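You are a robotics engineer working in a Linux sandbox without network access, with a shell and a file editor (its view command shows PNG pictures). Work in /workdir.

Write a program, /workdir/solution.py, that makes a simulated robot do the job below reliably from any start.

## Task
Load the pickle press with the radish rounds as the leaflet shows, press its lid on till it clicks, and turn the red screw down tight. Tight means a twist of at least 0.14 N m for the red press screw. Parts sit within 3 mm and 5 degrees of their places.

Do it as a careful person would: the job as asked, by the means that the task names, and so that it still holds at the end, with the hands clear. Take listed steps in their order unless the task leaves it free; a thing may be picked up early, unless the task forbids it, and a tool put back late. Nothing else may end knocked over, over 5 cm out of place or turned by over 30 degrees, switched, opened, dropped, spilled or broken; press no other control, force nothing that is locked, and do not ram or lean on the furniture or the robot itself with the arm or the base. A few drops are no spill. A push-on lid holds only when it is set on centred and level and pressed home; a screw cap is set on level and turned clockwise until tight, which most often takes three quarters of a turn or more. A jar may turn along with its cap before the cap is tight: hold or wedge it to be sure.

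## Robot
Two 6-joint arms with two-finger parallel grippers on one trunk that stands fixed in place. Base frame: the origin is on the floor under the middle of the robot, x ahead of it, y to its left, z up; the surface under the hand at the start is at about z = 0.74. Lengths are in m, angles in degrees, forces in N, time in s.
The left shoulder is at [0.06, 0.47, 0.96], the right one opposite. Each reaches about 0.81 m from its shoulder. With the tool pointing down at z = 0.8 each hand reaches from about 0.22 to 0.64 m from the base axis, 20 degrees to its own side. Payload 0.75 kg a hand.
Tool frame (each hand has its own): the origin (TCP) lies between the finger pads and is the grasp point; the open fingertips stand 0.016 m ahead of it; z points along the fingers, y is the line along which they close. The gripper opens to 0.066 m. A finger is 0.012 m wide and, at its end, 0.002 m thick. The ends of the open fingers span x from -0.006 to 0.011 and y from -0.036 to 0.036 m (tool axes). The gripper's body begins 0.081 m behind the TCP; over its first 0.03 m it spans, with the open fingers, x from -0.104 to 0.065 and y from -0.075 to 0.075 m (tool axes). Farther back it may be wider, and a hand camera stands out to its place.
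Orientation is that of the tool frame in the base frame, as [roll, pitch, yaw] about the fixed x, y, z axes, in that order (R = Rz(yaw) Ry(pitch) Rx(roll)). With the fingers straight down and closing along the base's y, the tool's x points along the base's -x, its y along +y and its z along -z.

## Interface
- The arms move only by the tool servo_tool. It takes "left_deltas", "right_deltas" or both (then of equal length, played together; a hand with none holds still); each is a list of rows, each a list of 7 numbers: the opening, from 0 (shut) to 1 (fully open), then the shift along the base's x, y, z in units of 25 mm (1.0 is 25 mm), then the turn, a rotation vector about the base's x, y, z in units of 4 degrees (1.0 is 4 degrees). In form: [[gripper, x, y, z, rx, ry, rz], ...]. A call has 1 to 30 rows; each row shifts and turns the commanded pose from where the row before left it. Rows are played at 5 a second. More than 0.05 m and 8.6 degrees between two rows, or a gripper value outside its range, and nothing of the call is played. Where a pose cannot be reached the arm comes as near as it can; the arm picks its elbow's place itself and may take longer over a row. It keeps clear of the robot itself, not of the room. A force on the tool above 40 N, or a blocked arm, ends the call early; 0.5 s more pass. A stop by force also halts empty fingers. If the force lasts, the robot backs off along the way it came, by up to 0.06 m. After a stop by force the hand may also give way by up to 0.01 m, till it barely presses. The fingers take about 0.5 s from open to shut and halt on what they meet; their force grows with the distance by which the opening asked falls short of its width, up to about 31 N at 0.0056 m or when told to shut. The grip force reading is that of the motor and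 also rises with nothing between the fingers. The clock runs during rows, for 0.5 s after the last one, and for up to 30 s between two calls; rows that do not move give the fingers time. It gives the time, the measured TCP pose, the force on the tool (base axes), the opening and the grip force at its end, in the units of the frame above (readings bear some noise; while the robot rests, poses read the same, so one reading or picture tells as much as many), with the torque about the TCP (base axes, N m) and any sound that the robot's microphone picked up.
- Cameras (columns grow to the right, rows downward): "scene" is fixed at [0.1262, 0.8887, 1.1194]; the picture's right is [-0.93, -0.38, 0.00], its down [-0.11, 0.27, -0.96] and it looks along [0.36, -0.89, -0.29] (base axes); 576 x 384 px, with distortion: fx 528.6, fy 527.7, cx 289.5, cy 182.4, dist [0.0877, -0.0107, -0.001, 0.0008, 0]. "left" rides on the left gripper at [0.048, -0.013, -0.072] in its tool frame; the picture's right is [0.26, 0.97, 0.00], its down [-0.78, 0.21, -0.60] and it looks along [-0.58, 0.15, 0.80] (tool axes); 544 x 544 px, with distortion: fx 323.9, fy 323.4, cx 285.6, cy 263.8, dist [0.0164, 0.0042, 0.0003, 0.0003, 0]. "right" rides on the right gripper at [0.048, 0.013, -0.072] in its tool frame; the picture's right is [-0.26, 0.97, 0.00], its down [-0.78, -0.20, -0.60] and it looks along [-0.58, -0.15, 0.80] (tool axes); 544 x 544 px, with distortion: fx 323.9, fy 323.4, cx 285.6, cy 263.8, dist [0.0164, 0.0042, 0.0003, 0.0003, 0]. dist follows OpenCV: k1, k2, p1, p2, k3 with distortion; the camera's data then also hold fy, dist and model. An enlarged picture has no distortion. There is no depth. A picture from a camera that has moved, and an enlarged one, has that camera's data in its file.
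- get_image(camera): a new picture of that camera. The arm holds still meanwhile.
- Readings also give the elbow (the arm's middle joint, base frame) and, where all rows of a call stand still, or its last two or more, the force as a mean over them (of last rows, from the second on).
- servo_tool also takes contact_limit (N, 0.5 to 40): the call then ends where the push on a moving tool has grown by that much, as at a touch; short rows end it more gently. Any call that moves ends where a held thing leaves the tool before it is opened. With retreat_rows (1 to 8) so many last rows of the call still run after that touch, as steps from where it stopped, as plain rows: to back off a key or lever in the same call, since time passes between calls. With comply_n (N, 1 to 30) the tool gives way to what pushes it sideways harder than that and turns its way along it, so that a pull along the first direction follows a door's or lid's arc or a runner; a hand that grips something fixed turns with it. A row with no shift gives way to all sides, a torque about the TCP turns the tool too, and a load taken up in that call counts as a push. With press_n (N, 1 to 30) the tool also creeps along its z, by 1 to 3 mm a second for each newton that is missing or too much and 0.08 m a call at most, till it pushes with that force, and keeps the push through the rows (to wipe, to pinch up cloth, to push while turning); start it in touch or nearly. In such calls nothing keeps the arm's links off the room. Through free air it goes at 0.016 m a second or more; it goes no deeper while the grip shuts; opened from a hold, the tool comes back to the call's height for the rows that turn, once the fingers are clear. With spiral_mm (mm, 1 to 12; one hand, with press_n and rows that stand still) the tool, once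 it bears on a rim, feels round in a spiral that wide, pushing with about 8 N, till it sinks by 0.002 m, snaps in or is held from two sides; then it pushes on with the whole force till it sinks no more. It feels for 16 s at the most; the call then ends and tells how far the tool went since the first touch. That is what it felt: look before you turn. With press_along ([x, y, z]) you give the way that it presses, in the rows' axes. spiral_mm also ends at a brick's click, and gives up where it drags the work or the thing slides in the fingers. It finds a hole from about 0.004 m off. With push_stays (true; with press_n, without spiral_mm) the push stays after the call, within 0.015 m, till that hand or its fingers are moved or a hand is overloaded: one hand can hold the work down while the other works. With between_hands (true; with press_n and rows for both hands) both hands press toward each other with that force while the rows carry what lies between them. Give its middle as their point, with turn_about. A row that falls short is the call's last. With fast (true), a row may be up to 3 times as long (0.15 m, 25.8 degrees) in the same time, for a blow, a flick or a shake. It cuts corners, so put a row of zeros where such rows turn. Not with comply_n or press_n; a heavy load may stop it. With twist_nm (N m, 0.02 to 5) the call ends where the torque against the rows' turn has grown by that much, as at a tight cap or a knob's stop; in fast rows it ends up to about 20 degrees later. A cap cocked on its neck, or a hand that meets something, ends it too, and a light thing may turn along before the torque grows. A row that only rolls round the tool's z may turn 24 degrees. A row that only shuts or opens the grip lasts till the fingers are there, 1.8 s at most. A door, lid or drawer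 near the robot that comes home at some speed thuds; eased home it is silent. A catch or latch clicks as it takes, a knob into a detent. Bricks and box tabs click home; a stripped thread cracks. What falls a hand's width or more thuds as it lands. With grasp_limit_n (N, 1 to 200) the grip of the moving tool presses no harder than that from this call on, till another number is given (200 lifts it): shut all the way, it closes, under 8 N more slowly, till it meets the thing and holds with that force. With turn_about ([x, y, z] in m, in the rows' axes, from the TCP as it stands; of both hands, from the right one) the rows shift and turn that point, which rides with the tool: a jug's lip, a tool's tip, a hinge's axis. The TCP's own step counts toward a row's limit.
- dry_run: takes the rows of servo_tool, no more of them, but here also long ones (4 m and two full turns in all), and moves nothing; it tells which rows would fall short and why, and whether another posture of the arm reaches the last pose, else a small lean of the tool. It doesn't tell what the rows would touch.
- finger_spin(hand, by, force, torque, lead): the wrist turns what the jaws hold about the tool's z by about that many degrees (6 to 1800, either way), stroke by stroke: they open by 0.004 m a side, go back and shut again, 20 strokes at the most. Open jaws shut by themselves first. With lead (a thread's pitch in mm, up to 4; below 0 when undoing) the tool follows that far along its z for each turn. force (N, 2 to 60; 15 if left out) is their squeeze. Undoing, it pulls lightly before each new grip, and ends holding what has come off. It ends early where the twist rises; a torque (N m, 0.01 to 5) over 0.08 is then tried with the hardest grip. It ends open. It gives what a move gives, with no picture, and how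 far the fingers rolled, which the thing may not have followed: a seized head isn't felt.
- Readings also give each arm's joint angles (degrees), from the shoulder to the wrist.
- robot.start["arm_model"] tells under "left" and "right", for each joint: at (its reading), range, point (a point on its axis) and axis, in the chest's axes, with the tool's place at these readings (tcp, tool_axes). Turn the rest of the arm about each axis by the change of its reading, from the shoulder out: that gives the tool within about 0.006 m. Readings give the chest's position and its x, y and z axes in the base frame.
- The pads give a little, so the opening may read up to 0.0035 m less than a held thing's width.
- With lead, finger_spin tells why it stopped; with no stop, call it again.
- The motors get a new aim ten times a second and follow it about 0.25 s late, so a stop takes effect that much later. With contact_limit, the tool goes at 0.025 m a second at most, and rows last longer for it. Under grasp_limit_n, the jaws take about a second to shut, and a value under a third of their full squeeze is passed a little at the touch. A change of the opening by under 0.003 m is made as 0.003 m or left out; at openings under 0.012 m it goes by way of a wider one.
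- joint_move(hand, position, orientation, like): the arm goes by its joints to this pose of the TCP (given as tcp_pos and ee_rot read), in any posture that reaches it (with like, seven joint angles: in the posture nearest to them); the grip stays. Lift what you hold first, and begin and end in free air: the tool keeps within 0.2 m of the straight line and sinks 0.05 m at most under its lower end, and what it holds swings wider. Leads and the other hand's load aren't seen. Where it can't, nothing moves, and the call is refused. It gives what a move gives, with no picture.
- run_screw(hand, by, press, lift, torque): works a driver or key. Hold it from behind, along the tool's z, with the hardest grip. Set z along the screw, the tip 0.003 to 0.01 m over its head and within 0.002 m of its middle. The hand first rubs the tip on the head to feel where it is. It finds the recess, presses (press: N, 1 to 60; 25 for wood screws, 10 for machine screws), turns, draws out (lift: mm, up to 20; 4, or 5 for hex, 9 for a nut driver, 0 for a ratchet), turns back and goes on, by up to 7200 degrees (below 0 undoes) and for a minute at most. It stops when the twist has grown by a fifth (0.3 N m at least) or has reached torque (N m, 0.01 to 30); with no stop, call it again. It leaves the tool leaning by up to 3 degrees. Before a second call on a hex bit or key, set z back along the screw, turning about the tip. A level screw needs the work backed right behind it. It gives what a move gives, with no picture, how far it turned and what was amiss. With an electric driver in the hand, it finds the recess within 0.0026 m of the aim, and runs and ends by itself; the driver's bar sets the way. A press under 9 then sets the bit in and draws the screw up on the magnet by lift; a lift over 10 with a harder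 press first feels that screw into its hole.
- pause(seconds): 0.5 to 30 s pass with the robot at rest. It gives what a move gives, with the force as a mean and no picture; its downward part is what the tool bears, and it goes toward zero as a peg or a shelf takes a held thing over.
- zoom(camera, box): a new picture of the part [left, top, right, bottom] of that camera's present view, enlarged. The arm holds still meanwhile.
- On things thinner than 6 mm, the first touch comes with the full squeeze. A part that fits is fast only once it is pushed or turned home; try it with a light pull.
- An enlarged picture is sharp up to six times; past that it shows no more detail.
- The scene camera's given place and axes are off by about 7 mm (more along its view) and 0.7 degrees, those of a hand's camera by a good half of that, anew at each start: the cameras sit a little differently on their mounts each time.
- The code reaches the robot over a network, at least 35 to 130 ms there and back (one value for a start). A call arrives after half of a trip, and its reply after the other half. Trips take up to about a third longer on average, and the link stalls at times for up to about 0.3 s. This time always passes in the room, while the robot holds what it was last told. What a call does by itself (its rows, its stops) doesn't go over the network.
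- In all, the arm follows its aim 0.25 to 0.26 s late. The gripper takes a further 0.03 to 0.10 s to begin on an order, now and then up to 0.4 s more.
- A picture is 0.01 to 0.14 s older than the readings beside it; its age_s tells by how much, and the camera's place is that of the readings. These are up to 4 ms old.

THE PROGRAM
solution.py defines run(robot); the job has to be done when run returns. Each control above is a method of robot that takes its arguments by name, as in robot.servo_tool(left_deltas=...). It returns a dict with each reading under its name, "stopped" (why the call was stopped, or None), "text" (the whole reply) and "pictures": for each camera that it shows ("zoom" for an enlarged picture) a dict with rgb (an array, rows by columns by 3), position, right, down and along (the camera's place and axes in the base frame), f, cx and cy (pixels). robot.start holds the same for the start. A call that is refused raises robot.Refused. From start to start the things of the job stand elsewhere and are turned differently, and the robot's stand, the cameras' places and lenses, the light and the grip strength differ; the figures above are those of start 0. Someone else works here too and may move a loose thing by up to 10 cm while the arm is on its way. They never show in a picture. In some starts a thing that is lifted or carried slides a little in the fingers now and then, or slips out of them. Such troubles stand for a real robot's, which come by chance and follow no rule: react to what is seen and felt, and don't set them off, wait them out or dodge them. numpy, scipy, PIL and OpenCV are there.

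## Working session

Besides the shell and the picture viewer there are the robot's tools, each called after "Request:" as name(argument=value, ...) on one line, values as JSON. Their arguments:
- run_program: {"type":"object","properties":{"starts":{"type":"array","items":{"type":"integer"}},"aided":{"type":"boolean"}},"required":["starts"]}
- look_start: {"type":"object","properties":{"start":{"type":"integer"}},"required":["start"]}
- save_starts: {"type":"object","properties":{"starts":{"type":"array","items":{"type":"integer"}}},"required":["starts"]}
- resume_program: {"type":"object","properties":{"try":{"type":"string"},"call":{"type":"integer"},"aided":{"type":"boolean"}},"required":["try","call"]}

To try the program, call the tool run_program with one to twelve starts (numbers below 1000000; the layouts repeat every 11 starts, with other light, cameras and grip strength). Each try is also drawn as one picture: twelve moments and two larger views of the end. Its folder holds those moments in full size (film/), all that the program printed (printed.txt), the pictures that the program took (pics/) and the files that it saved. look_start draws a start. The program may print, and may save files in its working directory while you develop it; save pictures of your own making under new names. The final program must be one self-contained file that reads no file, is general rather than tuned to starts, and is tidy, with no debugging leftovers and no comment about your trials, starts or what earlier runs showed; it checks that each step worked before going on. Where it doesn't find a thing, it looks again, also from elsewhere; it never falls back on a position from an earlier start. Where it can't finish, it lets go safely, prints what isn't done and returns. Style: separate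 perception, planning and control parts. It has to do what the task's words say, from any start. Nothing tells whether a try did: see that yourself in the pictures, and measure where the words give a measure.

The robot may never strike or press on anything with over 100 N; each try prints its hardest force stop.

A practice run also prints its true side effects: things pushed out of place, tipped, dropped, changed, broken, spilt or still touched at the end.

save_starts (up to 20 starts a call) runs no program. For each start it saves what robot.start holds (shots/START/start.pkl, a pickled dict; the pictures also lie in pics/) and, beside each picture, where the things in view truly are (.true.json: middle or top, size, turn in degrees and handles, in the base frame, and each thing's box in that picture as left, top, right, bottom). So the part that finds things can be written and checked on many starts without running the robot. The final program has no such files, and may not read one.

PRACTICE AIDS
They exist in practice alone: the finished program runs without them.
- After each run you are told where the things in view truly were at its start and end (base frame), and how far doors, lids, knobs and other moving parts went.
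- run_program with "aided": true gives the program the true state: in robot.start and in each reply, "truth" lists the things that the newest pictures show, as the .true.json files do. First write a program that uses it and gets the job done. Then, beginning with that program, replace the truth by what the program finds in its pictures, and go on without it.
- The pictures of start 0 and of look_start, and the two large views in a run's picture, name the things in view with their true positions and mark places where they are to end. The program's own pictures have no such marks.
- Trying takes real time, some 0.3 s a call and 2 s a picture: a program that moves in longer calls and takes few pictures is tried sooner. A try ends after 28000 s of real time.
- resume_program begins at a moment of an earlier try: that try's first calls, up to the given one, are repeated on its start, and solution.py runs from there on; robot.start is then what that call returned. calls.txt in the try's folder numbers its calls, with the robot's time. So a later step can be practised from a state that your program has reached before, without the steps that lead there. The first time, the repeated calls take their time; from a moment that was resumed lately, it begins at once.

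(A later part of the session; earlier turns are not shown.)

```bash
cd /workdir && cat src/c_vision.py src/d_search.py src/e_world.py
```

```text
# ----------------------------------------------------------------------------
# Perception, part 1: fitting a shape to a picture
# ----------------------------------------------------------------------------
# For each colour, the mix of red, green and blue that rises on entering it.
CONTRAST = {"teal": (-1.0, 0.5, 0.5), "yellow": (-0.5, 1.4, -0.9), "white": (-0.2, 0.1, 0.8),
            "clear": (-1.3, 0.0, 1.3), "green": (-0.9, 1.6, -0.7), "pink": (0.5, -1.0, 0.3),
            "red": (0.9, -1.1, 0.0), "dark": (-0.4, -0.4, -0.3), "any": (0.6, 0.6, 0.6)}


class Picture:
    """A picture and its lens. Points are given in the camera's own frame."""

    def __init__(self, data):
        self.rgb = np.asarray(data["rgb"])
        self.smooth = cv2.GaussianBlur(self.rgb.astype(np.float32), (0, 0), 0.9)
        self.size = np.array(self.rgb.shape[1::-1])
        self.focal = np.array([data["f"], data.get("fy", data["f"])], float)
        self.centre = np.array([data["cx"], data["cy"]], float) - 0.5
        self.dist = np.array(data.get("dist", np.zeros(5)), float)
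        axes = np.array([data["right"], data["down"], data["along"]], float).T
        self.stated = pose(data["position"], Rotation.from_matrix(axes).as_matrix())
        self.open = np.pad(np.ones(self.size[::-1] - 12, np.uint8), 6)

    def cover(self, triangles):
        """Mark the pixels behind these triangles, and a rim round them, as not open."""
        for corners in self.project(triangles[(triangles[..., 2] > 0.004).all(1)]):
            corners = np.rint(corners).astype(np.int32)
            cv2.fillConvexPoly(self.open, corners, 0)
            cv2.polylines(self.open, [corners], True, 0, 14)

    def project(self, points):
        flat = np.clip(points[..., :2] / np.maximum(points[..., 2:], 1e-3), -2, 2)
        x, y = flat[..., 0], flat[..., 1]
        k1, k2, p1, p2, k3 = self.dist
        r2 = x * x + y * y
        gain = 1 + r2 * (k1 + r2 * (k2 + r2 * k3))
        bent = np.stack([x * gain + 2 * p1 * x * y + p2 * (r2 + 2 * x * x),
                         y * gain + 2 * p2 * x * y + p1 * (r2 + 2 * y * y)], -1)
        return bent * self.focal + self.centre

    def rays(self, pixels):
        matrix = np.eye(3)
        matrix[[0, 1], [0, 1]], matrix[:2, 2] = self.focal, self.centre
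        flat = cv2.undistortPoints(np.array(pixels, float).reshape(-1, 1, 2), matrix, self.dist)
        return np.c_[flat[:, 0], np.ones(len(flat))]

    def shows(self, points, margin=4):
        pixels = self.project(points)
        return ((points[..., 2] > 0.02) & (pixels > margin).all(-1)
                & (pixels < self.size - 1 - margin).all(-1))

    def colour_at(self, pixels):
        grid = pixels.astype(np.float32).reshape(len(pixels), -1, 2)
        values = cv2.remap(self.smooth, grid, None, cv2.INTER_LINEAR,
                           borderMode=cv2.BORDER_REPLICATE)
        return values.reshape(*pixels.shape[:-1], 3)


def behind(points, triangles, slack=0.4 * MM):
    """Which of the points lie behind a triangle, seen from the origin."""
    if not len(triangles) or not len(points):
        return np.zeros(len(points), bool)
    a, b, c = triangles.transpose(1, 0, 2)
    planes = np.stack([np.cross(b, c), np.cross(c, a), np.cross(a, b)])
    volume = np.einsum("ij,ij->i", a, planes[0])
    solid = np.abs(volume) > 1e-14
    planes = (planes[:, solid] / volume[solid, None]).astype(np.float32)
    nearer = points * (1 - slack / np.linalg.norm(points, axis=1, keepdims=True))
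    weights = planes @ nearer.T.astype(np.float32)
    return ((weights.min(0) >= 0) & (weights.sum(0) > 1)).any(0)


class Outline:
    """The edge points of a shape that a picture should show, if it lies at T."""

    def __init__(self, picture, shape, T, screens):
        self.picture, self.shape, self.T = picture, shape, T
        points = carry(T, shape.points)
        eye = unit(inverse(T)[:3, 3] - shape.points)
        facing = np.c_[(shape.first * eye).sum(1), (shape.second * eye).sum(1)]
        contour = facing.prod(1) < 0
        printed = (shape.kinds == Shape.PRINTED) & (facing[:, 0] > 0.2)
        crease = (facing.min(1) > 0.1) & ((shape.first * shape.second).sum(1) < 0.6)
        index = np.flatnonzero((contour | printed | crease) & picture.shows(points))
        cells = np.round(picture.project(points[index]) / 5).astype(int) @ [1, 1000]
        index = index[np.unique(cells * 2 + contour[index], return_index=True)[1]]

        own = carry(T, shape.triangles)
        index = index[~behind(points[index], own)]
        outward = (shape.first + shape.second)[index]
        outward[printed[index]] = np.cross(shape.tangents[index], UP)[printed[index]]
        across = unit(np.cross(points[index], shape.tangents[index] @ T[:3, :3].T))
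        across *= np.sign((across * (outward @ T[:3, :3].T)).sum(1))[:, None]
        pixel = points[index, 2:] / picture.focal[0]
        keep = ~(behind(points[index] + 3 * pixel * across, screens)
                 | behind(points[index] - 3 * pixel * across, screens))
        index, across, pixel = index[keep], across[keep], pixel[keep]

        self.index, self.points = index, points[index]
        on_itself = behind(3 * (self.points + 1.5 * pixel * across), own)
        self.signed = ((contour[index] & ~on_itself) | printed[index]) & (
            shape.colours[index] != "any")
        self.pixels = picture.project(self.points)
        along = unit(picture.project(self.points + MM * shape.tangents[index] @ T[:3, :3].T)
                     - self.pixels)
        self.normals = along[:, ::-1] * [1, -1]
        self.normals *= np.sign(((picture.project(self.points + pixel * across) - self.pixels)
                                 * self.normals).sum(1))[:, None]
        self.slopes = np.einsum("ni,nij->nj", self.normals, self._slopes(self.points))

        dots = carry(T, shape.dots)
        index = np.flatnonzero(picture.shows(dots, 10))
        for corner in oblong(2.2 * MM, 2.2 * MM):
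            index = index[~behind(carry(T, shape.dots[index] + [*corner, 0]),
                                  np.concatenate([own, screens]))]
        self.dot_index, self.dots = index, dots[index]

    def _slopes(self, points):
        """Pixel motion of the points for a step of the shape's pose."""
        arms = points - self.T[:3, 3]
        motions = [np.tile(axis, (len(points), 1)) for axis in np.eye(3)]
        motions += [np.cross(axis, arms) for axis in np.eye(3)]
        here = self.picture.project(points)
        return np.stack([(self.picture.project(points + 1e-5 * m) - here) / 1e-5
                         for m in motions], -1)

    def edges(self, reach):
        """Strength and exact offset of the picture's edges along each normal."""
        steps = np.arange(-reach - 2, reach + 3)
        line = self.pixels[:, None] + steps[:, None] * self.normals[:, None]
        along = self.normals[:, None, ::-1] * [1, -1]
        profile = sum(self.picture.colour_at(line + k * along) for k in (-1.5, 0, 1.5)) / 3
        change = (profile[:, :-2] - profile[:, 2:]) / 2
        mix = np.array([CONTRAST[c] for c in self.shape.colours[self.index]])
        rise = np.where(self.signed[:, None], np.einsum("nsc,nc->ns", change, mix),
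                        np.linalg.norm(change, axis=2))
        left, middle, right = rise[:, :-2], rise[:, 1:-1], rise[:, 2:]
        peak = (middle >= left) & (middle > right) & (middle > 2.0)
        exact = steps[2:-2] + 0.5 * (right - left) / np.maximum(2 * middle - left - right, 1e-6)
        half = np.where(self.signed, 8.0, 5.0)[:, None]
        return peak * middle ** 2 / (middle ** 2 + half ** 2), np.where(peak, exact, 1e3)

    def dot_offsets(self):
        """Offsets to the dark dots nearest their places, with slopes, as rows."""
        if not len(self.dots):
            return np.zeros(0), np.zeros((0, 6)), self.dot_index
        grid = np.stack(np.meshgrid(*[np.linspace(-7, 7, 43) * MM] * 2), -1).reshape(-1, 2)
        spots = self.dots[:, None] + grid @ self.T[:3, :2].T
        pixels = self.picture.project(spots)
        shade = self.picture.colour_at(pixels).sum(-1).reshape(-1, 43, 43)
        dip = (ndimage.gaussian_filter(shade, (0, 6, 6), mode="nearest")
               - ndimage.gaussian_filter(shade, (0, 3, 3), mode="nearest")).reshape(len(shade), -1)
        best = np.where(np.abs(grid).max(1) < 4.5 * MM, dip, -1).argmax(1)
        spread = np.linalg.norm(grid - grid[best, None], axis=2)
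        shade = shade.reshape(dip.shape)
        rim = np.where((spread > 2.2 * MM) & (spread < 2.8 * MM), shade, np.inf).min(1)
        depth = np.clip(rim[:, None] - shade, 0, None) * (spread < 2.2 * MM)
        good = (depth.max(1) > 12) & (np.abs(grid[best]).max(1) < 4.2 * MM)
        found = (pixels * depth[..., None]).sum(1)[good] / depth.sum(1)[good, None]
        return ((found - self.picture.project(self.dots[good])).ravel(),
                self._slopes(self.dots[good]).reshape(-1, 6), self.dot_index[good])


def search(outline, covariance, rng):
    """The step, among those that the covariance allows, that meets most edges."""
    spread = np.sqrt(np.einsum("ni,ij,nj->n", outline.slopes, covariance, outline.slopes))
    reach = int(np.clip(3 * np.percentile(spread, 90), 5, 90))
    strength = outline.edges(reach)[0] * np.where(outline.signed, 1, 0.3)[:, None]
    root = np.linalg.cholesky(covariance)
    slopes = outline.slopes @ root
    draws = 1.3 * rng.standard_normal((2500, 6))
    draws[0] = 0
    width = max(reach / 14, 1.2)
    for _ in range(5):
        span = np.arange(-int(3 * width), int(3 * width) + 1)
        gain = np.exp(ndimage.grey_dilation(np.log(strength + 1e-4), mode="nearest",
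                                            structure=-(span[None] / width) ** 2 / 2))
        gain[:, [0, -1]] = 0
        where = np.clip(np.rint(draws @ slopes.T).astype(int) + reach, 0, 2 * reach)
        score = gain[np.arange(len(gain)), where].mean(1) - 0.004 * (draws ** 2).sum(1)
        elite = draws[np.argsort(-score)[:25]]
        scatter = np.linalg.inv(4 * np.eye(6) + slopes.T @ slopes / len(slopes) / width ** 2)
        draws = np.concatenate([elite, np.repeat(elite, 25, 0) + rng.standard_normal((625, 6))
                                @ np.linalg.cholesky(scatter).T * 0.6])
        width = max(0.65 * width, 1.0)
    return root @ elite[0]


class Fit:
    """A shape's pose in a camera's frame, as fitted to the picture's edges.

    information and pull are the normal equations of the picture alone at T;
    share is the part of the expected outline that was really found.
    """

    def __init__(self, picture, shape, guess, covariance, screens):
        self.T, self.share, self.count, self.score = guess, 0.0, 0, -np.inf
        outline = Outline(picture, shape, guess, screens)
        self.expected = int(outline.signed.sum()) + 2 * len(outline.dots)
        if self.expected < 8 or len(outline.index) < 4:
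            return
        covariance = covariance + np.diag([1e-8] * 3 + [1e-6] * 3)
        self.T = nudged(guess, search(outline, covariance, np.random.default_rng(0)))
        prior = np.linalg.inv(covariance)
        for widths in ((3.0, 2.2, 1.6), (1.6, 1.2, 1.0), (1.0, 0.9, 0.8)):
            outline = Outline(picture, shape, self.T, screens)
            if len(outline.index) < 4:
                return
            strength, offsets = outline.edges(7)
            dots, dot_slopes, self.dot_index = outline.dot_offsets()
            slopes = np.concatenate([outline.slopes, dot_slopes])
            trust = np.r_[np.where(outline.signed, 1.0, 0.25), np.full(len(dots), 4.0)]
            rows, step = np.arange(len(offsets)), np.zeros(6)
            for width in widths:
                moved = slopes @ step
                match = strength * np.exp(-((offsets - moved[rows, None]) / width) ** 2 / 2)
                best = match.argmax(1)
                measured = np.r_[offsets[rows, best], dots]
                match = np.r_[match[rows, best],
                              1 / (1 + ((dots - moved[len(rows):]) / (2 * width)) ** 4)]
                weighted = slopes.T * (trust * match / 0.6 ** 2)
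                information, pull = weighted @ slopes, weighted @ measured
                step = np.linalg.solve(information + prior, pull - prior @ offset(self.T, guess))
            self.T = nudged(self.T, step)
        self.information, self.pull = information, pull - information @ step
        self.outline, self.match, self.measured = outline, match, measured
        sure = np.r_[outline.signed, np.ones(len(dots), bool)]
        self.expected = int(outline.signed.sum()) + 2 * len(outline.dots)
        self.count = int((match[sure] > 0.25).sum())
        self.share = self.count / max(self.expected, 1)
        if len(outline.dots) >= 5:
            self.share = (match[len(rows):] > 0.25).sum() / (2 * len(outline.dots))
        self.score = (match > 0.25).sum() - 0.6 * len(match)
        self.surprise = offset(self.T, guess) @ prior @ offset(self.T, guess)
# ----------------------------------------------------------------------------
# Perception, part 2: where in a picture a part may be
# ----------------------------------------------------------------------------
CELL = 2 * MM
CELLS = np.stack(np.meshgrid(np.arange(0.12, 0.76, CELL), np.arange(-0.46, 0.46, CELL)), -1)

# The outlines by which a part is spotted: colour, height and polygon, in millimetres.
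MARKS = {"lid": [("teal", 12, oblong(58, 58))],
         "plate": [("yellow", 5, oblong(52.7, 52.7))],
         "rack": [("white", 7, oblong(53, 53))],
         "tub": [("clear", 66, rounded(58, 58, 8)), ("clear", 3, rounded(58, 58, 8))],
         "radish": [("pink", 25, circle(14.4)), ("green", 23, circle(19.6))],
         "screw": [("red", 22, circle(19))]}
# Parts that other things resemble in outline need this much of their own colour.
PURITY = {"lid": ("teal", 0.09), "screw": ("red", 0.2)}


def top_view(picture, camera, height):
    """The picture as it falls on a level plane over the table, and the cells that it shows."""
    points = carry(inverse(camera), np.dstack([CELLS, np.full(CELLS.shape[:2], TABLE + height)]))
    pixels = picture.project(points).astype(np.float32)
    shown = cv2.remap(picture.open, pixels, None, cv2.INTER_NEAREST) > 0
    return picture.colour_at(pixels), shown & (points[..., 2] > 0.02)


def stencil(outline, yaw):
    """Two kernels that hold the inward normals along a turned outline."""
    half = int(np.linalg.norm(outline, axis=1).max() * MM / CELL) + 4
    area = np.zeros((2 * half + 1,) * 2, np.uint8)
    corners = (outline * MM / CELL) @ rz(yaw)[:2, :2].T + half
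    cv2.fillPoly(area, [np.rint(corners * 16).astype(np.int32)], 255, cv2.LINE_AA, 4)
    normals = np.array(np.gradient(area.astype(np.float32)))
    return normals / np.linalg.norm(normals, axis=0).sum()


def spots(picture, camera, kind, level):
    """The likeliest places and turns of such a part at that level, the best first."""
    yaws = [0.0] if kind in ("radish", "screw") else np.arange(-45, 45, 6) * DEG
    scores = np.zeros((len(yaws), *CELLS.shape[:2]), np.float32)
    for colour, height, outline in MARKS[kind]:
        view, shown = top_view(picture, camera, level + height * MM)
        tint = cv2.GaussianBlur(view @ np.float32(CONTRAST[colour]), (0, 0),
                                3.0 if kind == "screw" else 1.3)
        slope = np.array(np.gradient(tint))
        slope *= shown / np.hypot(np.linalg.norm(slope, axis=0), 8.0 if kind == "screw" else 4.0)
        for score, yaw in zip(scores, yaws):
            for field, kernel in zip(slope, stencil(outline, yaw)):
                score += cv2.filter2D(field, -1, kernel, borderType=cv2.BORDER_CONSTANT)
    best = scores.max(0) / len(MARKS[kind])
    rows, columns = np.nonzero((best == ndimage.maximum_filter(best, 15)) & (best > 0.22))
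    order = np.argsort(-best[rows, columns])[:6]
    return [(CELLS[r, c], yaws[scores[:, r, c].argmax()], best[r, c])
            for r, c in zip(rows[order], columns[order])]


def resting_poses(kind, place, yaw, level=0.0):
    """The ways in which a part may lie there, each with its standard deviations."""
    def at(height, rotation):
        return pose([*place, TABLE + level + height * MM], rotation)

    if kind == "screw":
        level_and_tipped = [rz(turn * DEG) @ rx(slant * DEG)
                            for slant in (90, 69) for turn in range(0, 360, 30)]
        return [(at(22, R) @ pose([0, 0, -7.6 * MM]), sigmas((6, 6, 4), (4, 4, 12)))
                for R in level_and_tipped]
    if kind == "radish":
        tilts = [np.eye(3)] + [rot([*axis, 0]) for axis in circle(20 * DEG, 6)]
        return [(at(25, tilt) @ pose([0, 0, -22 * MM]), sigmas((4, 4, 4), (6, 6, 0.1)))
                for tilt in tilts]
    return [(at(0, rz(yaw + turn)), sigmas((4, 4, 0.15), (0.08, 0.08, 4)))
            for turn in ((0, np.pi / 2) if kind == "rack" else (0,))]
# ----------------------------------------------------------------------------
# Perception, part 3: the estimate of where everything is
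# ----------------------------------------------------------------------------
class World:
    """A Kalman filter over the parts' poses, the cameras' mounts and the joints' errors.

    Each frame is kept relative to its parent: the room (None), a hand or the
    tub. A hand's frame follows from its joints' readings, their lasting offsets
    and their play, which is new after each move.
    """
    PLAY = np.array([0.07, 0.08, 0.10, 0.12, 0.12, 0.20]) * DEG

    def __init__(self, chains):
        self.chains = chains
        self.value, self.slot, self.parent, self.angles, self.width = {}, {}, {}, {}, {}
        self.covariance = np.zeros((0, 0))
        for hand in HANDS:
            self.angles[hand] = np.zeros(6)
            self.set((hand, "offset"), np.zeros(6), np.full(6, 2.2 * DEG))
            self.set((hand, "play"), np.zeros(6), self.PLAY)

    def set(self, key, value, sigma, parent=None):
        """Start a frame afresh, unrelated to all else."""
        if key not in self.slot:
            self.slot[key] = len(self.covariance) + np.arange(6)
            self.covariance = np.pad(self.covariance, (0, 6))
        slot = self.slot[key]
        self.covariance[slot], self.covariance[:, slot] = 0, 0
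        self.covariance[slot, slot] = np.square(sigma)
        self.value[key], self.parent[key] = value, parent

    def forget(self, name):
        for child in [key for key, parent in self.parent.items() if parent == name]:
            self.forget(child)
        del self.value[name], self.parent[name]

    def parts(self):
        return [name for name in SHAPES if name in self.value]

    def held(self, hand):
        return next((name for name in self.parts() if self.parent[name] == hand), None)

    def error(self, hand):
        """What must be added to a hand's joint readings."""
        return self.value[hand, "offset"] + self.value[hand, "play"]

    def frame(self, name, seen_from=None):
        if seen_from is not None:
            return inverse(self.frame(seen_from)) @ self.frame(name)
        if name in HANDS:
            return self.chains[name].forward(self.angles[name] + self.error(name))
        parent = self.parent[name]
        return self.value[name] if parent is None else self.frame(parent) @ self.value[name]

    def _keys(self, name):
        if name is None:
            return []
        if name in HANDS:
            return [(name, "offset"), (name, "play")]
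        return [name] + self._keys(self.parent[name])

    def _stepped(self, key, step):
        value = self.value[key]
        return value + step if value.ndim == 1 else nudged(value, step)

    def _slopes(self, name, seen_from):
        """How the relative pose changes with the state."""
        here = self.frame(name, seen_from)
        slopes = np.zeros((6, len(self.covariance)))
        for key in set(self._keys(name)) ^ set(self._keys(seen_from)):
            value = self.value[key]
            for column, step in zip(self.slot[key], 1e-6 * np.eye(6)):
                self.value[key] = self._stepped(key, step)
                slopes[:, column] = offset(self.frame(name, seen_from), here) / 1e-6
                self.value[key] = value
        return slopes

    def spread(self, name, seen_from=None):
        """Covariance of the relative pose."""
        slopes = self._slopes(name, seen_from)
        return slopes @ self.covariance @ slopes.T

    def moved(self, hand, angles):
        """Take new joint readings: the farther a joint went, the less its old play counts."""
        kept = np.exp(-np.maximum(np.abs(angles - self.angles[hand]) - 0.03 * DEG, 0) / (3 * DEG))
        slot = self.slot[hand, "play"]
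        self.covariance[slot] *= kept[:, None]
        self.covariance[:, slot] *= kept
        self.covariance[slot, slot] += (1 - kept ** 2) * self.PLAY ** 2
        self.value[hand, "play"] = kept * self.value[hand, "play"]
        self.angles[hand] = angles

    def loosen(self, name, sigma, axes=np.eye(3)):
        """The part may have shifted on its parent by so much along the given axes."""
        root = np.kron(np.eye(2), axes) * sigma
        self.covariance[np.ix_(self.slot[name], self.slot[name])] += root @ root.T

    def attach(self, name, parent):
        """From now on the part moves with that parent."""
        slot, slopes = self.slot[name], self._slopes(name, parent)
        self.value[name], self.parent[name] = self.frame(name, parent), parent
        self.covariance[slot] = slopes @ self.covariance
        self.covariance[:, slot] = self.covariance @ slopes.T

    def measure(self, name, seen_from, T, information, pull=np.zeros(6)):
        """Take in normal equations for the relative pose, set up at T."""
        start, step = dict(self.value), np.zeros(len(self.covariance))
        for _ in range(2):
            slopes = self._slopes(name, seen_from)
            miss = offset(self.frame(name, seen_from), T) - slopes @ step
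            cross = self.covariance @ slopes.T
            gain = cross @ np.linalg.inv(np.eye(6) + information @ slopes @ cross)
            step = gain @ (pull - information @ miss)
            self.value = dict(start)
            self.value = {key: self._stepped(key, step[self.slot[key]]) for key in start}
        self.covariance -= gain @ information @ cross.T
        self.covariance = (self.covariance + self.covariance.T) / 2

    def impose(self, name, seen_from, T, sigma):
        """Take in that the relative pose is T, as far as sigma is finite."""
        self.measure(name, seen_from, T, np.diag(1 / np.square(sigma)))
```

```bash
cd /workdir && cat src/ee_eyes.py src/f_plan.py
```

```text
# ----------------------------------------------------------------------------
# Perception, part 4: looking
# ----------------------------------------------------------------------------
class View:
    """One picture of a hand's camera, and what the world learns from it."""

    def __init__(self, world, hand, picture):
        self.world, self.hand, self.picture = world, hand, picture
        self.camera = camera_of(hand)
        picture.cover(self.hands())

    def hands(self):
        """The grippers' triangles in the camera's frame."""
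        return np.concatenate([carry(self.world.frame(hand, self.camera),
                                     Gripper(self.world.width[hand]).screens(hand != self.hand))
                               for hand in HANDS])

    def screens(self, name):
        """All that may hide the part."""
        return np.concatenate([self.hands()] + [
            carry(self.world.frame(part, self.camera), SHAPES[part].triangles)
            for part in self.world.parts() if part != name])

    def accept(self, name, fit):
        """Take in a fit, but trust it no further than the model's edges are exact."""
        points = fit.outline.points
        middle = points.mean(0)
        distance, radius = np.linalg.norm(middle), np.linalg.norm(points.std(0)) + MM
        edge = 0.08 * MM + 0.25 * distance / self.picture.focal[0]
        root = np.zeros((6, 7))
        root[:3, :3] = edge * np.eye(3)
        root[:3, 6] = 0.8 * edge * middle / radius
        root[3:, 3:6] = edge / radius * np.eye(3)
        damping = np.linalg.inv(np.eye(6) + fit.information @ root @ root.T)
        self.world.measure(name, self.camera, fit.T, damping @ fit.information, damping @ fit.pull)

    def fingers(self):
        """Learn from the fingers how the camera sits on the hand."""
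        fit = Fit(self.picture, Gripper(self.world.width[self.hand]).fingers(),
                  self.world.frame(self.hand, self.camera),
                  self.world.spread(self.hand, self.camera), np.zeros((0, 3, 3)))
        if fit.share > 0.6:
            self.accept(self.hand, fit)
        return fit.share > 0.6

    def fit(self, name, covariance):
        return Fit(self.picture, SHAPES[name], self.world.frame(name, self.camera),
                   covariance, self.screens(name))

    def track(self, name):
        """True if the part is seen, False if it is missed, None if this view can't tell."""
        fit = self.fit(name, self.world.spread(name, self.camera))
        if fit.expected < 16:
            return None
        if fit.share < (0.55 if name == "screw" else 0.66) or fit.surprise > 30:
            return False
        self.accept(name, fit)
        return True

    def retrack(self, name, sigma):
        """Track a part; if it is missed, allow that it has shifted by so much."""
        seen = self.track(name)
        if seen is False:
            before = self.world.covariance.copy()
            self.world.loosen(name, sigma)
            seen = self.track(name)
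            if not seen:
                self.world.covariance = before
        return seen

    def find(self, name, level=0.0):
        """Search the picture for a part whose place is not known."""
        world, kind = self.world, kind_of(name)
        for place, yaw, _ in spots(self.picture, world.frame(self.camera), kind, level):
            if any(np.linalg.norm(world.frame(part)[:2, 3] - place) < 25 * MM
                   for part in world.parts() if kind_of(part) == kind):
                continue
            tries = []
            for T, sigma in resting_poses(kind, place, yaw, level):
                world.set(name, T, sigma)
                ray = unit(world.frame(name, self.camera)[:3, 3])
                information = np.linalg.inv(world.spread(name, self.camera))
                information[:3, :3] += (np.eye(3) - np.outer(ray, ray)) / (8 * MM) ** 2
                tries.append((self.fit(name, np.linalg.inv(information)), T, sigma))
            fit, T, sigma = max(tries, key=lambda t: t[0].score)
            if self.convinced(name, fit):
                world.set(name, T, sigma * [20, 20, 1, 1, 1, 5])
                self.accept(name, fit)
                return True
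            world.forget(name)
        return False

    def convinced(self, name, fit):
        """Whether most of the part is in the open, and has its outline and its colour."""
        if fit.share < 0.8 or fit.count < 20 or fit.surprise > 22:
            return False
        points = carry(fit.T, SHAPES[name].points)
        outline, (colour, least) = fit.outline, PURITY.get(kind_of(name), (None, None))
        if (self.picture.shows(points) & ~behind(points, self.hands())).mean() < 0.7:
            return False
        if colour is None:
            return True
        own = outline.signed & (SHAPES[name].colours[outline.index] == colour)
        rgb = self.picture.colour_at((outline.pixels - 2.5 * outline.normals)[own])
        return own.any() and np.median(rgb @ CONTRAST[colour] / rgb.sum(1)) > least


class Eyes:
    """Takes the pictures."""

    def __init__(self, robot, world):
        self.robot, self.world, self.mounts = robot, world, {}
        for hand in HANDS:
            self.mounts[hand] = (inverse(stated_pose(robot.start, hand))
                                 @ Picture(robot.start["pictures"][hand]).stated)
            world.set(camera_of(hand), self.mounts[hand], sigmas(4.5, 0.35), hand)
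        self.lenses = {hand: Picture(robot.start["pictures"][hand]) for hand in HANDS}

    def view(self, hand, around=None):
        """A new picture, enlarged round a part if one is named."""
        box = None if around is None else self.box(hand, around)
        if box is None:
            picture = Picture(self.robot.get_image(camera=hand)["pictures"][hand])
        else:
            picture = Picture(self.robot.zoom(camera=hand, box=box)["pictures"]["zoom"])
        self.world.moved(hand, self.world.chains[hand].solve(
            picture.stated @ inverse(self.mounts[hand])))
        return View(self.world, hand, picture)

    def box(self, hand, name):
        """The square round a part in the camera's whole picture, if it is worth enlarging."""
        lens = self.lenses[hand]
        pixels = lens.project(carry(self.world.frame(name, camera_of(hand)), SHAPES[name].points))
        half = max(0.55 * np.ptp(pixels, axis=0).max() + 14, 48)
        if half > 0.4 * lens.size.min():
            return None
        middle = np.clip((pixels.min(0) + pixels.max(0)) / 2, half, lens.size - half)
        return [int(v) for v in np.r_[middle - half, middle + half]]
# ----------------------------------------------------------------------------
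# Planning
# ----------------------------------------------------------------------------
# How a part is taken: the fingertips' lowest height on it and its width there (mm), the
# squeeze (N), the gap that a finger leaves on opening (mm), the hand's tilts on it, and the
# turn after which it fits its place again (degrees).
Grip = collections.namedtuple("Grip", "kind height width force gap tilts symmetry")
GRIPS = {grip.kind: grip for grip in (
    Grip("rack", 16.5, 3.7, 30, 8, range(-40, 41, 5), 180),
    Grip("radish", 15.5, 39.3, 5, 1.7, range(-45, 46, 5), 10),
    Grip("plate", 8.5, 27.7, 25, 4, range(-10, 41, 5), 90),
    Grip("lid", 16, 37.9, 30, 4, range(-10, 41, 5), 90),
    Grip("screw", 7.6, 47.7, 25, 6, range(-70, 71, 5), 60),
    Grip("shank", -21, 14, 25, 5, (*range(-130, -69, 5), *range(70, 131, 5)), 60),
    Grip("faces", 7.6, 15.25, 25, 5, (*range(-105, -74, 5), *range(75, 106, 5)), 60))}
HEADINGS = np.arange(0, 360, 10)
STOP_COST = 2.5
Transfer = collections.namedtuple("Transfer", "cost hand grip grasp stop")


def grasps_of(grip):
    """The tool's poses in the part's frame, at heading zero and tilted about the closing line."""
    tilts = np.array(grip.tilts) * DEG
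    R = ry(np.pi - tilts)
    if grip.kind == "faces":
        R = R @ rz(np.pi / 2)
        return pose(grip.height * MM * UP - R @ (Gripper.TIP + 10 * MM * UP), R)
    if grip.kind in ("screw", "shank"):
        return pose(grip.height * MM * UP - R @ (Gripper.TIP - 8 * MM * UP), R)
    heights = grip.height + 4 * np.cos(tilts) + 5 * np.abs(np.sin(tilts))
    return pose(heights[:, None] * MM * UP - R @ (Gripper.TIP - 4 * MM * UP), R)


def headings_of(grip):
    """The cost of each heading: the fingers close on the rack's tall rib, and best on lobes."""
    if grip.kind == "rack":
        return np.where(HEADINGS % 180, np.inf, 0.0)
    return 1.5 * (HEADINGS % 60 != 30) * (grip.kind == "screw")


def heading_of(grasp):
    return np.arctan2(-grasp[0, 1], grasp[1, 1])


def leanings(kind):
    """How a part may be set down, with the cost of each way.

    A radish round may land on one edge, so that the fingers lean away from the tub's wall.
    Its middle then swings about 3 mm toward the wall as it falls flat.
    """
    leans = np.array([0, 13, -13, 16, -16, 19, -19, 22, -22] if kind == "radish" else [0]) * DEG
    middles = np.c_[0 * leans, -3 * np.sign(leans), 19 * np.abs(np.sin(leans)) + 12 * np.cos(leans)]
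    return pose(middles * MM, rx(leans)) @ pose(-12 * MM * UP), (leans / (14 * DEG)) ** 2


def path_between(chain, start, end, step=25 * MM, turn=6 * DEG):
    """Joint angles, row by row, that take the tool along a straight line and ease off."""
    first, last = chain.forward(start), chain.forward(end)
    count = max(np.linalg.norm((last - first)[:3, 3]) / step, np.abs(end - start).max() / turn,
                np.linalg.norm(offset(last, first)[3:]) / turn)
    count = int(np.ceil(1.25 * count + 1e-6))
    shares = np.arange(1, count + 1) / count
    path = []
    for share in shares - 0.25 * np.sin(2 * np.pi * shares) / (2 * np.pi):
        q = start + share * (end - start)
        straight = chain.solve(pose((first + share * (last - first))[:3, 3],
                                    chain.forward(q)[:3, :3]))
        path.append(straight if chain.allows(straight) and np.abs(straight - q).max() < 0.6 else q)
    return path


class Planner:
    """Chooses hands, grasps, viewpoints and routes from what the world knows."""

    def __init__(self, world):
        self.world = world
        self.clutter, self.vacant = np.zeros((0, 3)), []

    def obstacles(self, without=None):
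        """Points on all that stands on the table."""
        world = self.world
        return np.concatenate([self.clutter] + [
            carry(world.frame(part), SHAPES[part].points[::2]) for part in world.parts()
            if part != without and world.parent[part] not in HANDS])

    def clearance(self, tools, width, without):
        """How near the gripper comes to anything at each of these poses."""
        gripper, points = Gripper(width), self.obstacles(without)
        over_tub = inverse(self.world.frame("tub")) @ tools
        hull = gripper.hull @ over_tub[:, :3, :3].transpose(0, 2, 1) + over_tub[:, None, :3, 3]
        walls = np.maximum(INSIDE - np.abs(hull[..., :2]).max(-1), hull[..., 2] - RIM).min(1)
        walls[np.abs(over_tub[:, :2, 3]).max(1) > INSIDE] = np.inf
        room = np.minimum(walls, hull[..., 2].min(1) + 2 * MM)
        away = np.linalg.norm((points - tools[:, :3, 3].mean(0))[:, :2], axis=1)
        points = points[away < np.minimum(0.07 + 3 * (points[:, 2] - TABLE), 0.22)]
        open_ones = np.flatnonzero(room > 0)
        for few in np.array_split(open_ones, 1 + len(open_ones) // 20):
            local = (points - tools[few, None, :3, 3]) @ tools[few, :3, :3]
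            room[few] = np.minimum(room[few], gripper.distance(local).min(1, initial=1))
        return room

    def strain(self, hand, tools):
        """What it costs the arm to hold these poses; infinite where it can't."""
        chain = self.world.chains[hand]
        q = chain.solve(tools)
        excess = [(32 * DEG + chain.SHIFT - q[..., 2]) / (14 * DEG),
                  (np.abs(q[..., 3]) - 50 * DEG) / (60 * DEG), (40 * DEG - q[..., 4]) / (15 * DEG),
                  (q[..., 4] - 100 * DEG) / (15 * DEG), (np.abs(q[..., 5]) - 70 * DEG) / (70 * DEG),
                  np.arccos(np.clip(-tools[..., 2, 2], -1, 1)) / (35 * DEG)]
        return np.where(chain.allows(q), (np.maximum(excess, 0) ** 2).sum(0), np.inf)

    def cost(self, hand, tools, width, without):
        """The cost of coming down to these poses with the gripper that wide."""
        cost = (self.strain(hand, tools) + self.strain(hand, raised(tools, 0.08))) / 2
        valid = np.isfinite(cost)
        if valid.any():
            room = self.clearance(tools[valid], width, without)
            cost[valid] += np.where(room > 1.5 * MM, np.maximum(9 - room / MM, 0) ** 2 / 9, np.inf)
        return cost

    def taking(self, name, grip, place):
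        """The cost of gripping the part at that place: by hand, tilt and heading."""
        allowed = np.isfinite(headings_of(grip))
        tools = place @ pose(rotation=rz(HEADINGS[allowed] * DEG)) @ grasps_of(grip)[:, None]
        cost = np.full((len(HANDS), len(grip.tilts), len(HEADINGS)), np.inf)
        cost[..., allowed] = [self.cost(hand, tools, (grip.width + 14) * MM, name)
                              for hand in HANDS]
        return cost + headings_of(grip)

    def setting(self, hand, name, grip, goal, grasps, headings):
        """The cost of setting it down at the goal, by grasp and heading, and the tool's poses."""
        leans, extra = leanings(grip.kind)
        tools = goal @ pose(rotation=rz(headings))[:, None] @ leans @ grasps[:, None, None]
        cost = self.cost(hand, tools, (grip.width + 2 * grip.gap) * MM, name) + extra
        best = cost.argmin(-1)[..., None, None, None]
        return cost.min(-1), np.take_along_axis(tools, best, 2)[:, :, 0]

    def arriving(self, name, goal):
        """The cost of setting the part down at its goal: by hand, tilt and heading."""
        grip = GRIPS[kind_of(name)]
        return np.array([self.setting(hand, name, grip, goal, grasps_of(grip), HEADINGS * DEG)[0]
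                         for hand in HANDS])

    def stops(self, name):
        """The poses in which a part can be put down on the way: where others have been taken."""
        places = [place for place in self.vacant if np.linalg.norm(
            self.obstacles(name)[:, :2] - place, axis=1).min(initial=1) > 45 * MM]
        if name == "screw":
            return [T for place in places for T, _ in resting_poses(name, place, 0.0)
                    if T[2, 2] > 0.1]
        return [pose([*place, TABLE], rz(yaw_of(self.world.frame("tub")))) for place in places]

    def transfer(self, name, arriving):
        """The first leg of the part's best way to its goal, straight or by one stop."""
        def leg(grip, first, second, stop=None):
            period = grip.symmetry // 10
            second = second.reshape(*second.shape[:2], -1, period).min(2)
            total = first + np.tile(second, len(HEADINGS) // period)
            hand, tilt, heading = np.unravel_index(total.argmin(), total.shape)
            grasp = pose(rotation=rz(HEADINGS[heading] * DEG)) @ grasps_of(grip)[tilt]
            return Transfer(total.min(), HANDS[hand], grip, grasp, stop)

        place, last = self.world.frame(name), GRIPS[kind_of(name)]
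        best = leg(last, self.taking(name, last, place), arriving)
        if best.cost < STOP_COST:
            return best
        grips = [last] + [GRIPS["shank"], GRIPS["faces"]] * (name == "screw")
        takings = [self.taking(name, grip, place) for grip in grips]
        for stop in self.stops(name):
            rest = STOP_COST + leg(last, self.taking(name, last, stop), arriving).cost
            for grip, taking in zip(grips, takings):
                if rest + taking.min() < best.cost:
                    first = leg(grip, taking, self.taking(name, grip, stop), stop)
                    best = min(best, first._replace(cost=first.cost + rest), key=lambda t: t.cost)
        return best

    def early_transfer(self):
        """The screw's way to a stop, if the lid on the tub would make it much harder."""
        world, lid = self.world, self.world.value["lid"]
        goal = raised(world.frame("tub"), LEVELS["screw"])
        now = self.transfer("screw", self.arriving("screw", goal))
        world.value["lid"] = raised(world.frame("tub"), LEVELS["lid"])
        later = self.transfer("screw", self.arriving("screw", goal))
        world.value["lid"] = lid
        return now if now.stop is not None and now.cost + 2 < later.cost else None

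    def seat(self, hand, name, grip, goal):
        """The part's pose at the goal that suits the way in which it really sits in the hand."""
        grasp = self.world.frame(hand, name)
        heading = heading_of(grasp)
        cost, tools = self.setting(hand, name, grip, goal,
                                   (pose(rotation=rz(-heading)) @ grasp)[None],
                                   heading + np.arange(0, 360, grip.symmetry) * DEG)
        return tools[0, cost.argmin()] @ inverse(grasp) if np.isfinite(cost.min()) else None

    def next_round(self, rounds, goals):
        """Share the goals out among the rounds, and tell the hardest pair, which goes first."""
        arriving = [self.arriving(rounds[0], goal) for goal in goals]
        costs = np.minimum([[self.transfer(name, a).cost for a in arriving] for name in rounds], 99)
        rows = range(len(rounds))
        best = min(itertools.permutations(rows), key=lambda order: costs[rows, order].sum())
        index = int(costs[rows, best].argmax())
        return index, best[index]

    def knob_grasp(self, hand):
        """The grip from above on two of the knob's lobes that leaves the wrist a long stroke."""
        screw = self.world.frame("screw")
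        middle = carry(screw, 11 * MM * UP)
        bearing, roll = self.world.chains[hand].bearing(middle), -130 * DEG
        heading = heading_of(inverse(screw) @ tool_pose(middle, bearing, 0.0, roll))
        return tool_pose(middle, bearing, 0.0, roll + wrap(heading - 30 * DEG, 60 * DEG))

    def turning_hand(self):
        """The hand that stands best upright over the screw."""
        costs = {hand: self.strain(hand, self.knob_grasp(hand) @ pose(rotation=rz(130 * DEG)))
                 for hand in HANDS}
        return min(costs, key=costs.get) if np.isfinite(min(costs.values())) else None

    def pointing(self, point, width, without, tilts):
        """The hand and the pose that best put the fingertips on a point."""
        options = []
        for hand in HANDS:
            bearing = self.world.chains[hand].bearing(point)
            tools = np.array([tool_pose(point, bearing, tilt * DEG, roll * DEG) @ pose(-Gripper.TIP)
                              for tilt in tilts for roll in range(-90, 91, 15)])
            cost = self.cost(hand, tools, width, without) + 0.01 * np.abs(
                self.world.chains[hand].solve(tools)[:, 5])
            options.append((cost.min(), hand, tools[cost.argmin()]))
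        cost, hand, tool = min(options, key=lambda option: option[0])
        return (hand, tool) if np.isfinite(cost) else (None, None)

    def viewpoint(self, hand, point, distance, slant, swing=0.0):
        """A pose from which the camera sees the point between the open fingers."""
        eye = self.world.value[camera_of(hand)][:3, 3]
        sight = unit([14 * MM, 0, 0] - eye)
        bearing = self.world.chains[hand].bearing(point) + swing
        tilts = slant - np.arccos(sight[2]) + np.arange(0, 50, 5) * DEG
        R = rz(bearing) @ ry(np.pi - tilts)
        tools = pose(point - R @ (eye + distance * sight), R)
        return tools[(self.strain(hand, tools) + 0.15 * np.arange(len(tools))).argmin()]

    def load(self, hand):
        """Points on the gripper and on what it holds, in the tool frame."""
        points, name = Gripper(self.world.width[hand]).hull, self.world.held(hand)
        if name is None:
            return points
        return np.r_[points, carry(self.world.frame(name, hand), SHAPES[name].points[::8])]

    def route(self, hand, start, target):
        """Joint angles that go up, over all that stands in the way, and down to the target."""
        chain, load, obstacles = self.world.chains[hand], self.load(hand), self.obstacles()
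        first, end = chain.forward(start), chain.solve(target)
        swept = np.concatenate([carry(chain.forward(q), load)
                                for q in [start] + path_between(chain, start, end)])
        below = swept[:, 2] - np.repeat([first[2, 3]] + [
            chain.forward(q)[2, 3] for q in path_between(chain, start, end)], len(load))
        near = cKDTree(swept[:, :2]).query(obstacles[:, :2])[0] < 0.04
        level = obstacles[near, 2].max(initial=TABLE + 0.066) + 0.016 - below.min()
        corners = [start] + [chain.solve(raised(T, level - T[2, 3]))
                             for T in (first, target) if T[2, 3] < level] + [end]
        return [q for a, b in zip(corners, corners[1:]) for q in path_between(chain, a, b)] or [end]

    def crowds(self, hand, path):
        """Whether the path takes this arm near the other one."""
        def skeleton(side, q):
            T = self.world.chains[side].forward(q)
            return np.r_[carry(T, self.load(side)), self.world.chains[side].forearm(q)]

        far = other(hand)
        tree = cKDTree(skeleton(far, self.world.angles[far] + self.world.error(far)))
        return min(tree.query(skeleton(hand, q))[0].min() for q in path) < 0.11


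def funnel(seat, tub, bearing, tilt):
    """Poses that take a square part into the tub's mouth, its near corner first.

    The low corner goes in well clear of the walls and is then drawn against
    them, so that they line the part up before it is levelled.
    """
    corners = oblong(1, 1) @ tub[:3, :2].T
    ahead = corners[(corners @ rz(bearing)[:, 0]).argmax()]
    rim = tub[2, 3] + RIM

    def at(shift, height, share):
        return pose(np.r_[seat[:2, 3], rim + height] + shift * ahead,
                    rot(share * tilt * unit(np.cross(ahead, UP))) @ seat[:3, :3])

    dip, aside, against = 75 * MM * np.sin(tilt), 3 * MM, -1.3 * MM
    return [at(aside, dip + 8 * MM, 1), at(aside, 1.5 * MM, 1), at(against, 1.5 * MM, 1),
            at(against, -0.6 * dip, 0.5), at(against / 3, -1.2 * dip, 0), raised(seat, -0.5 * MM)]
```

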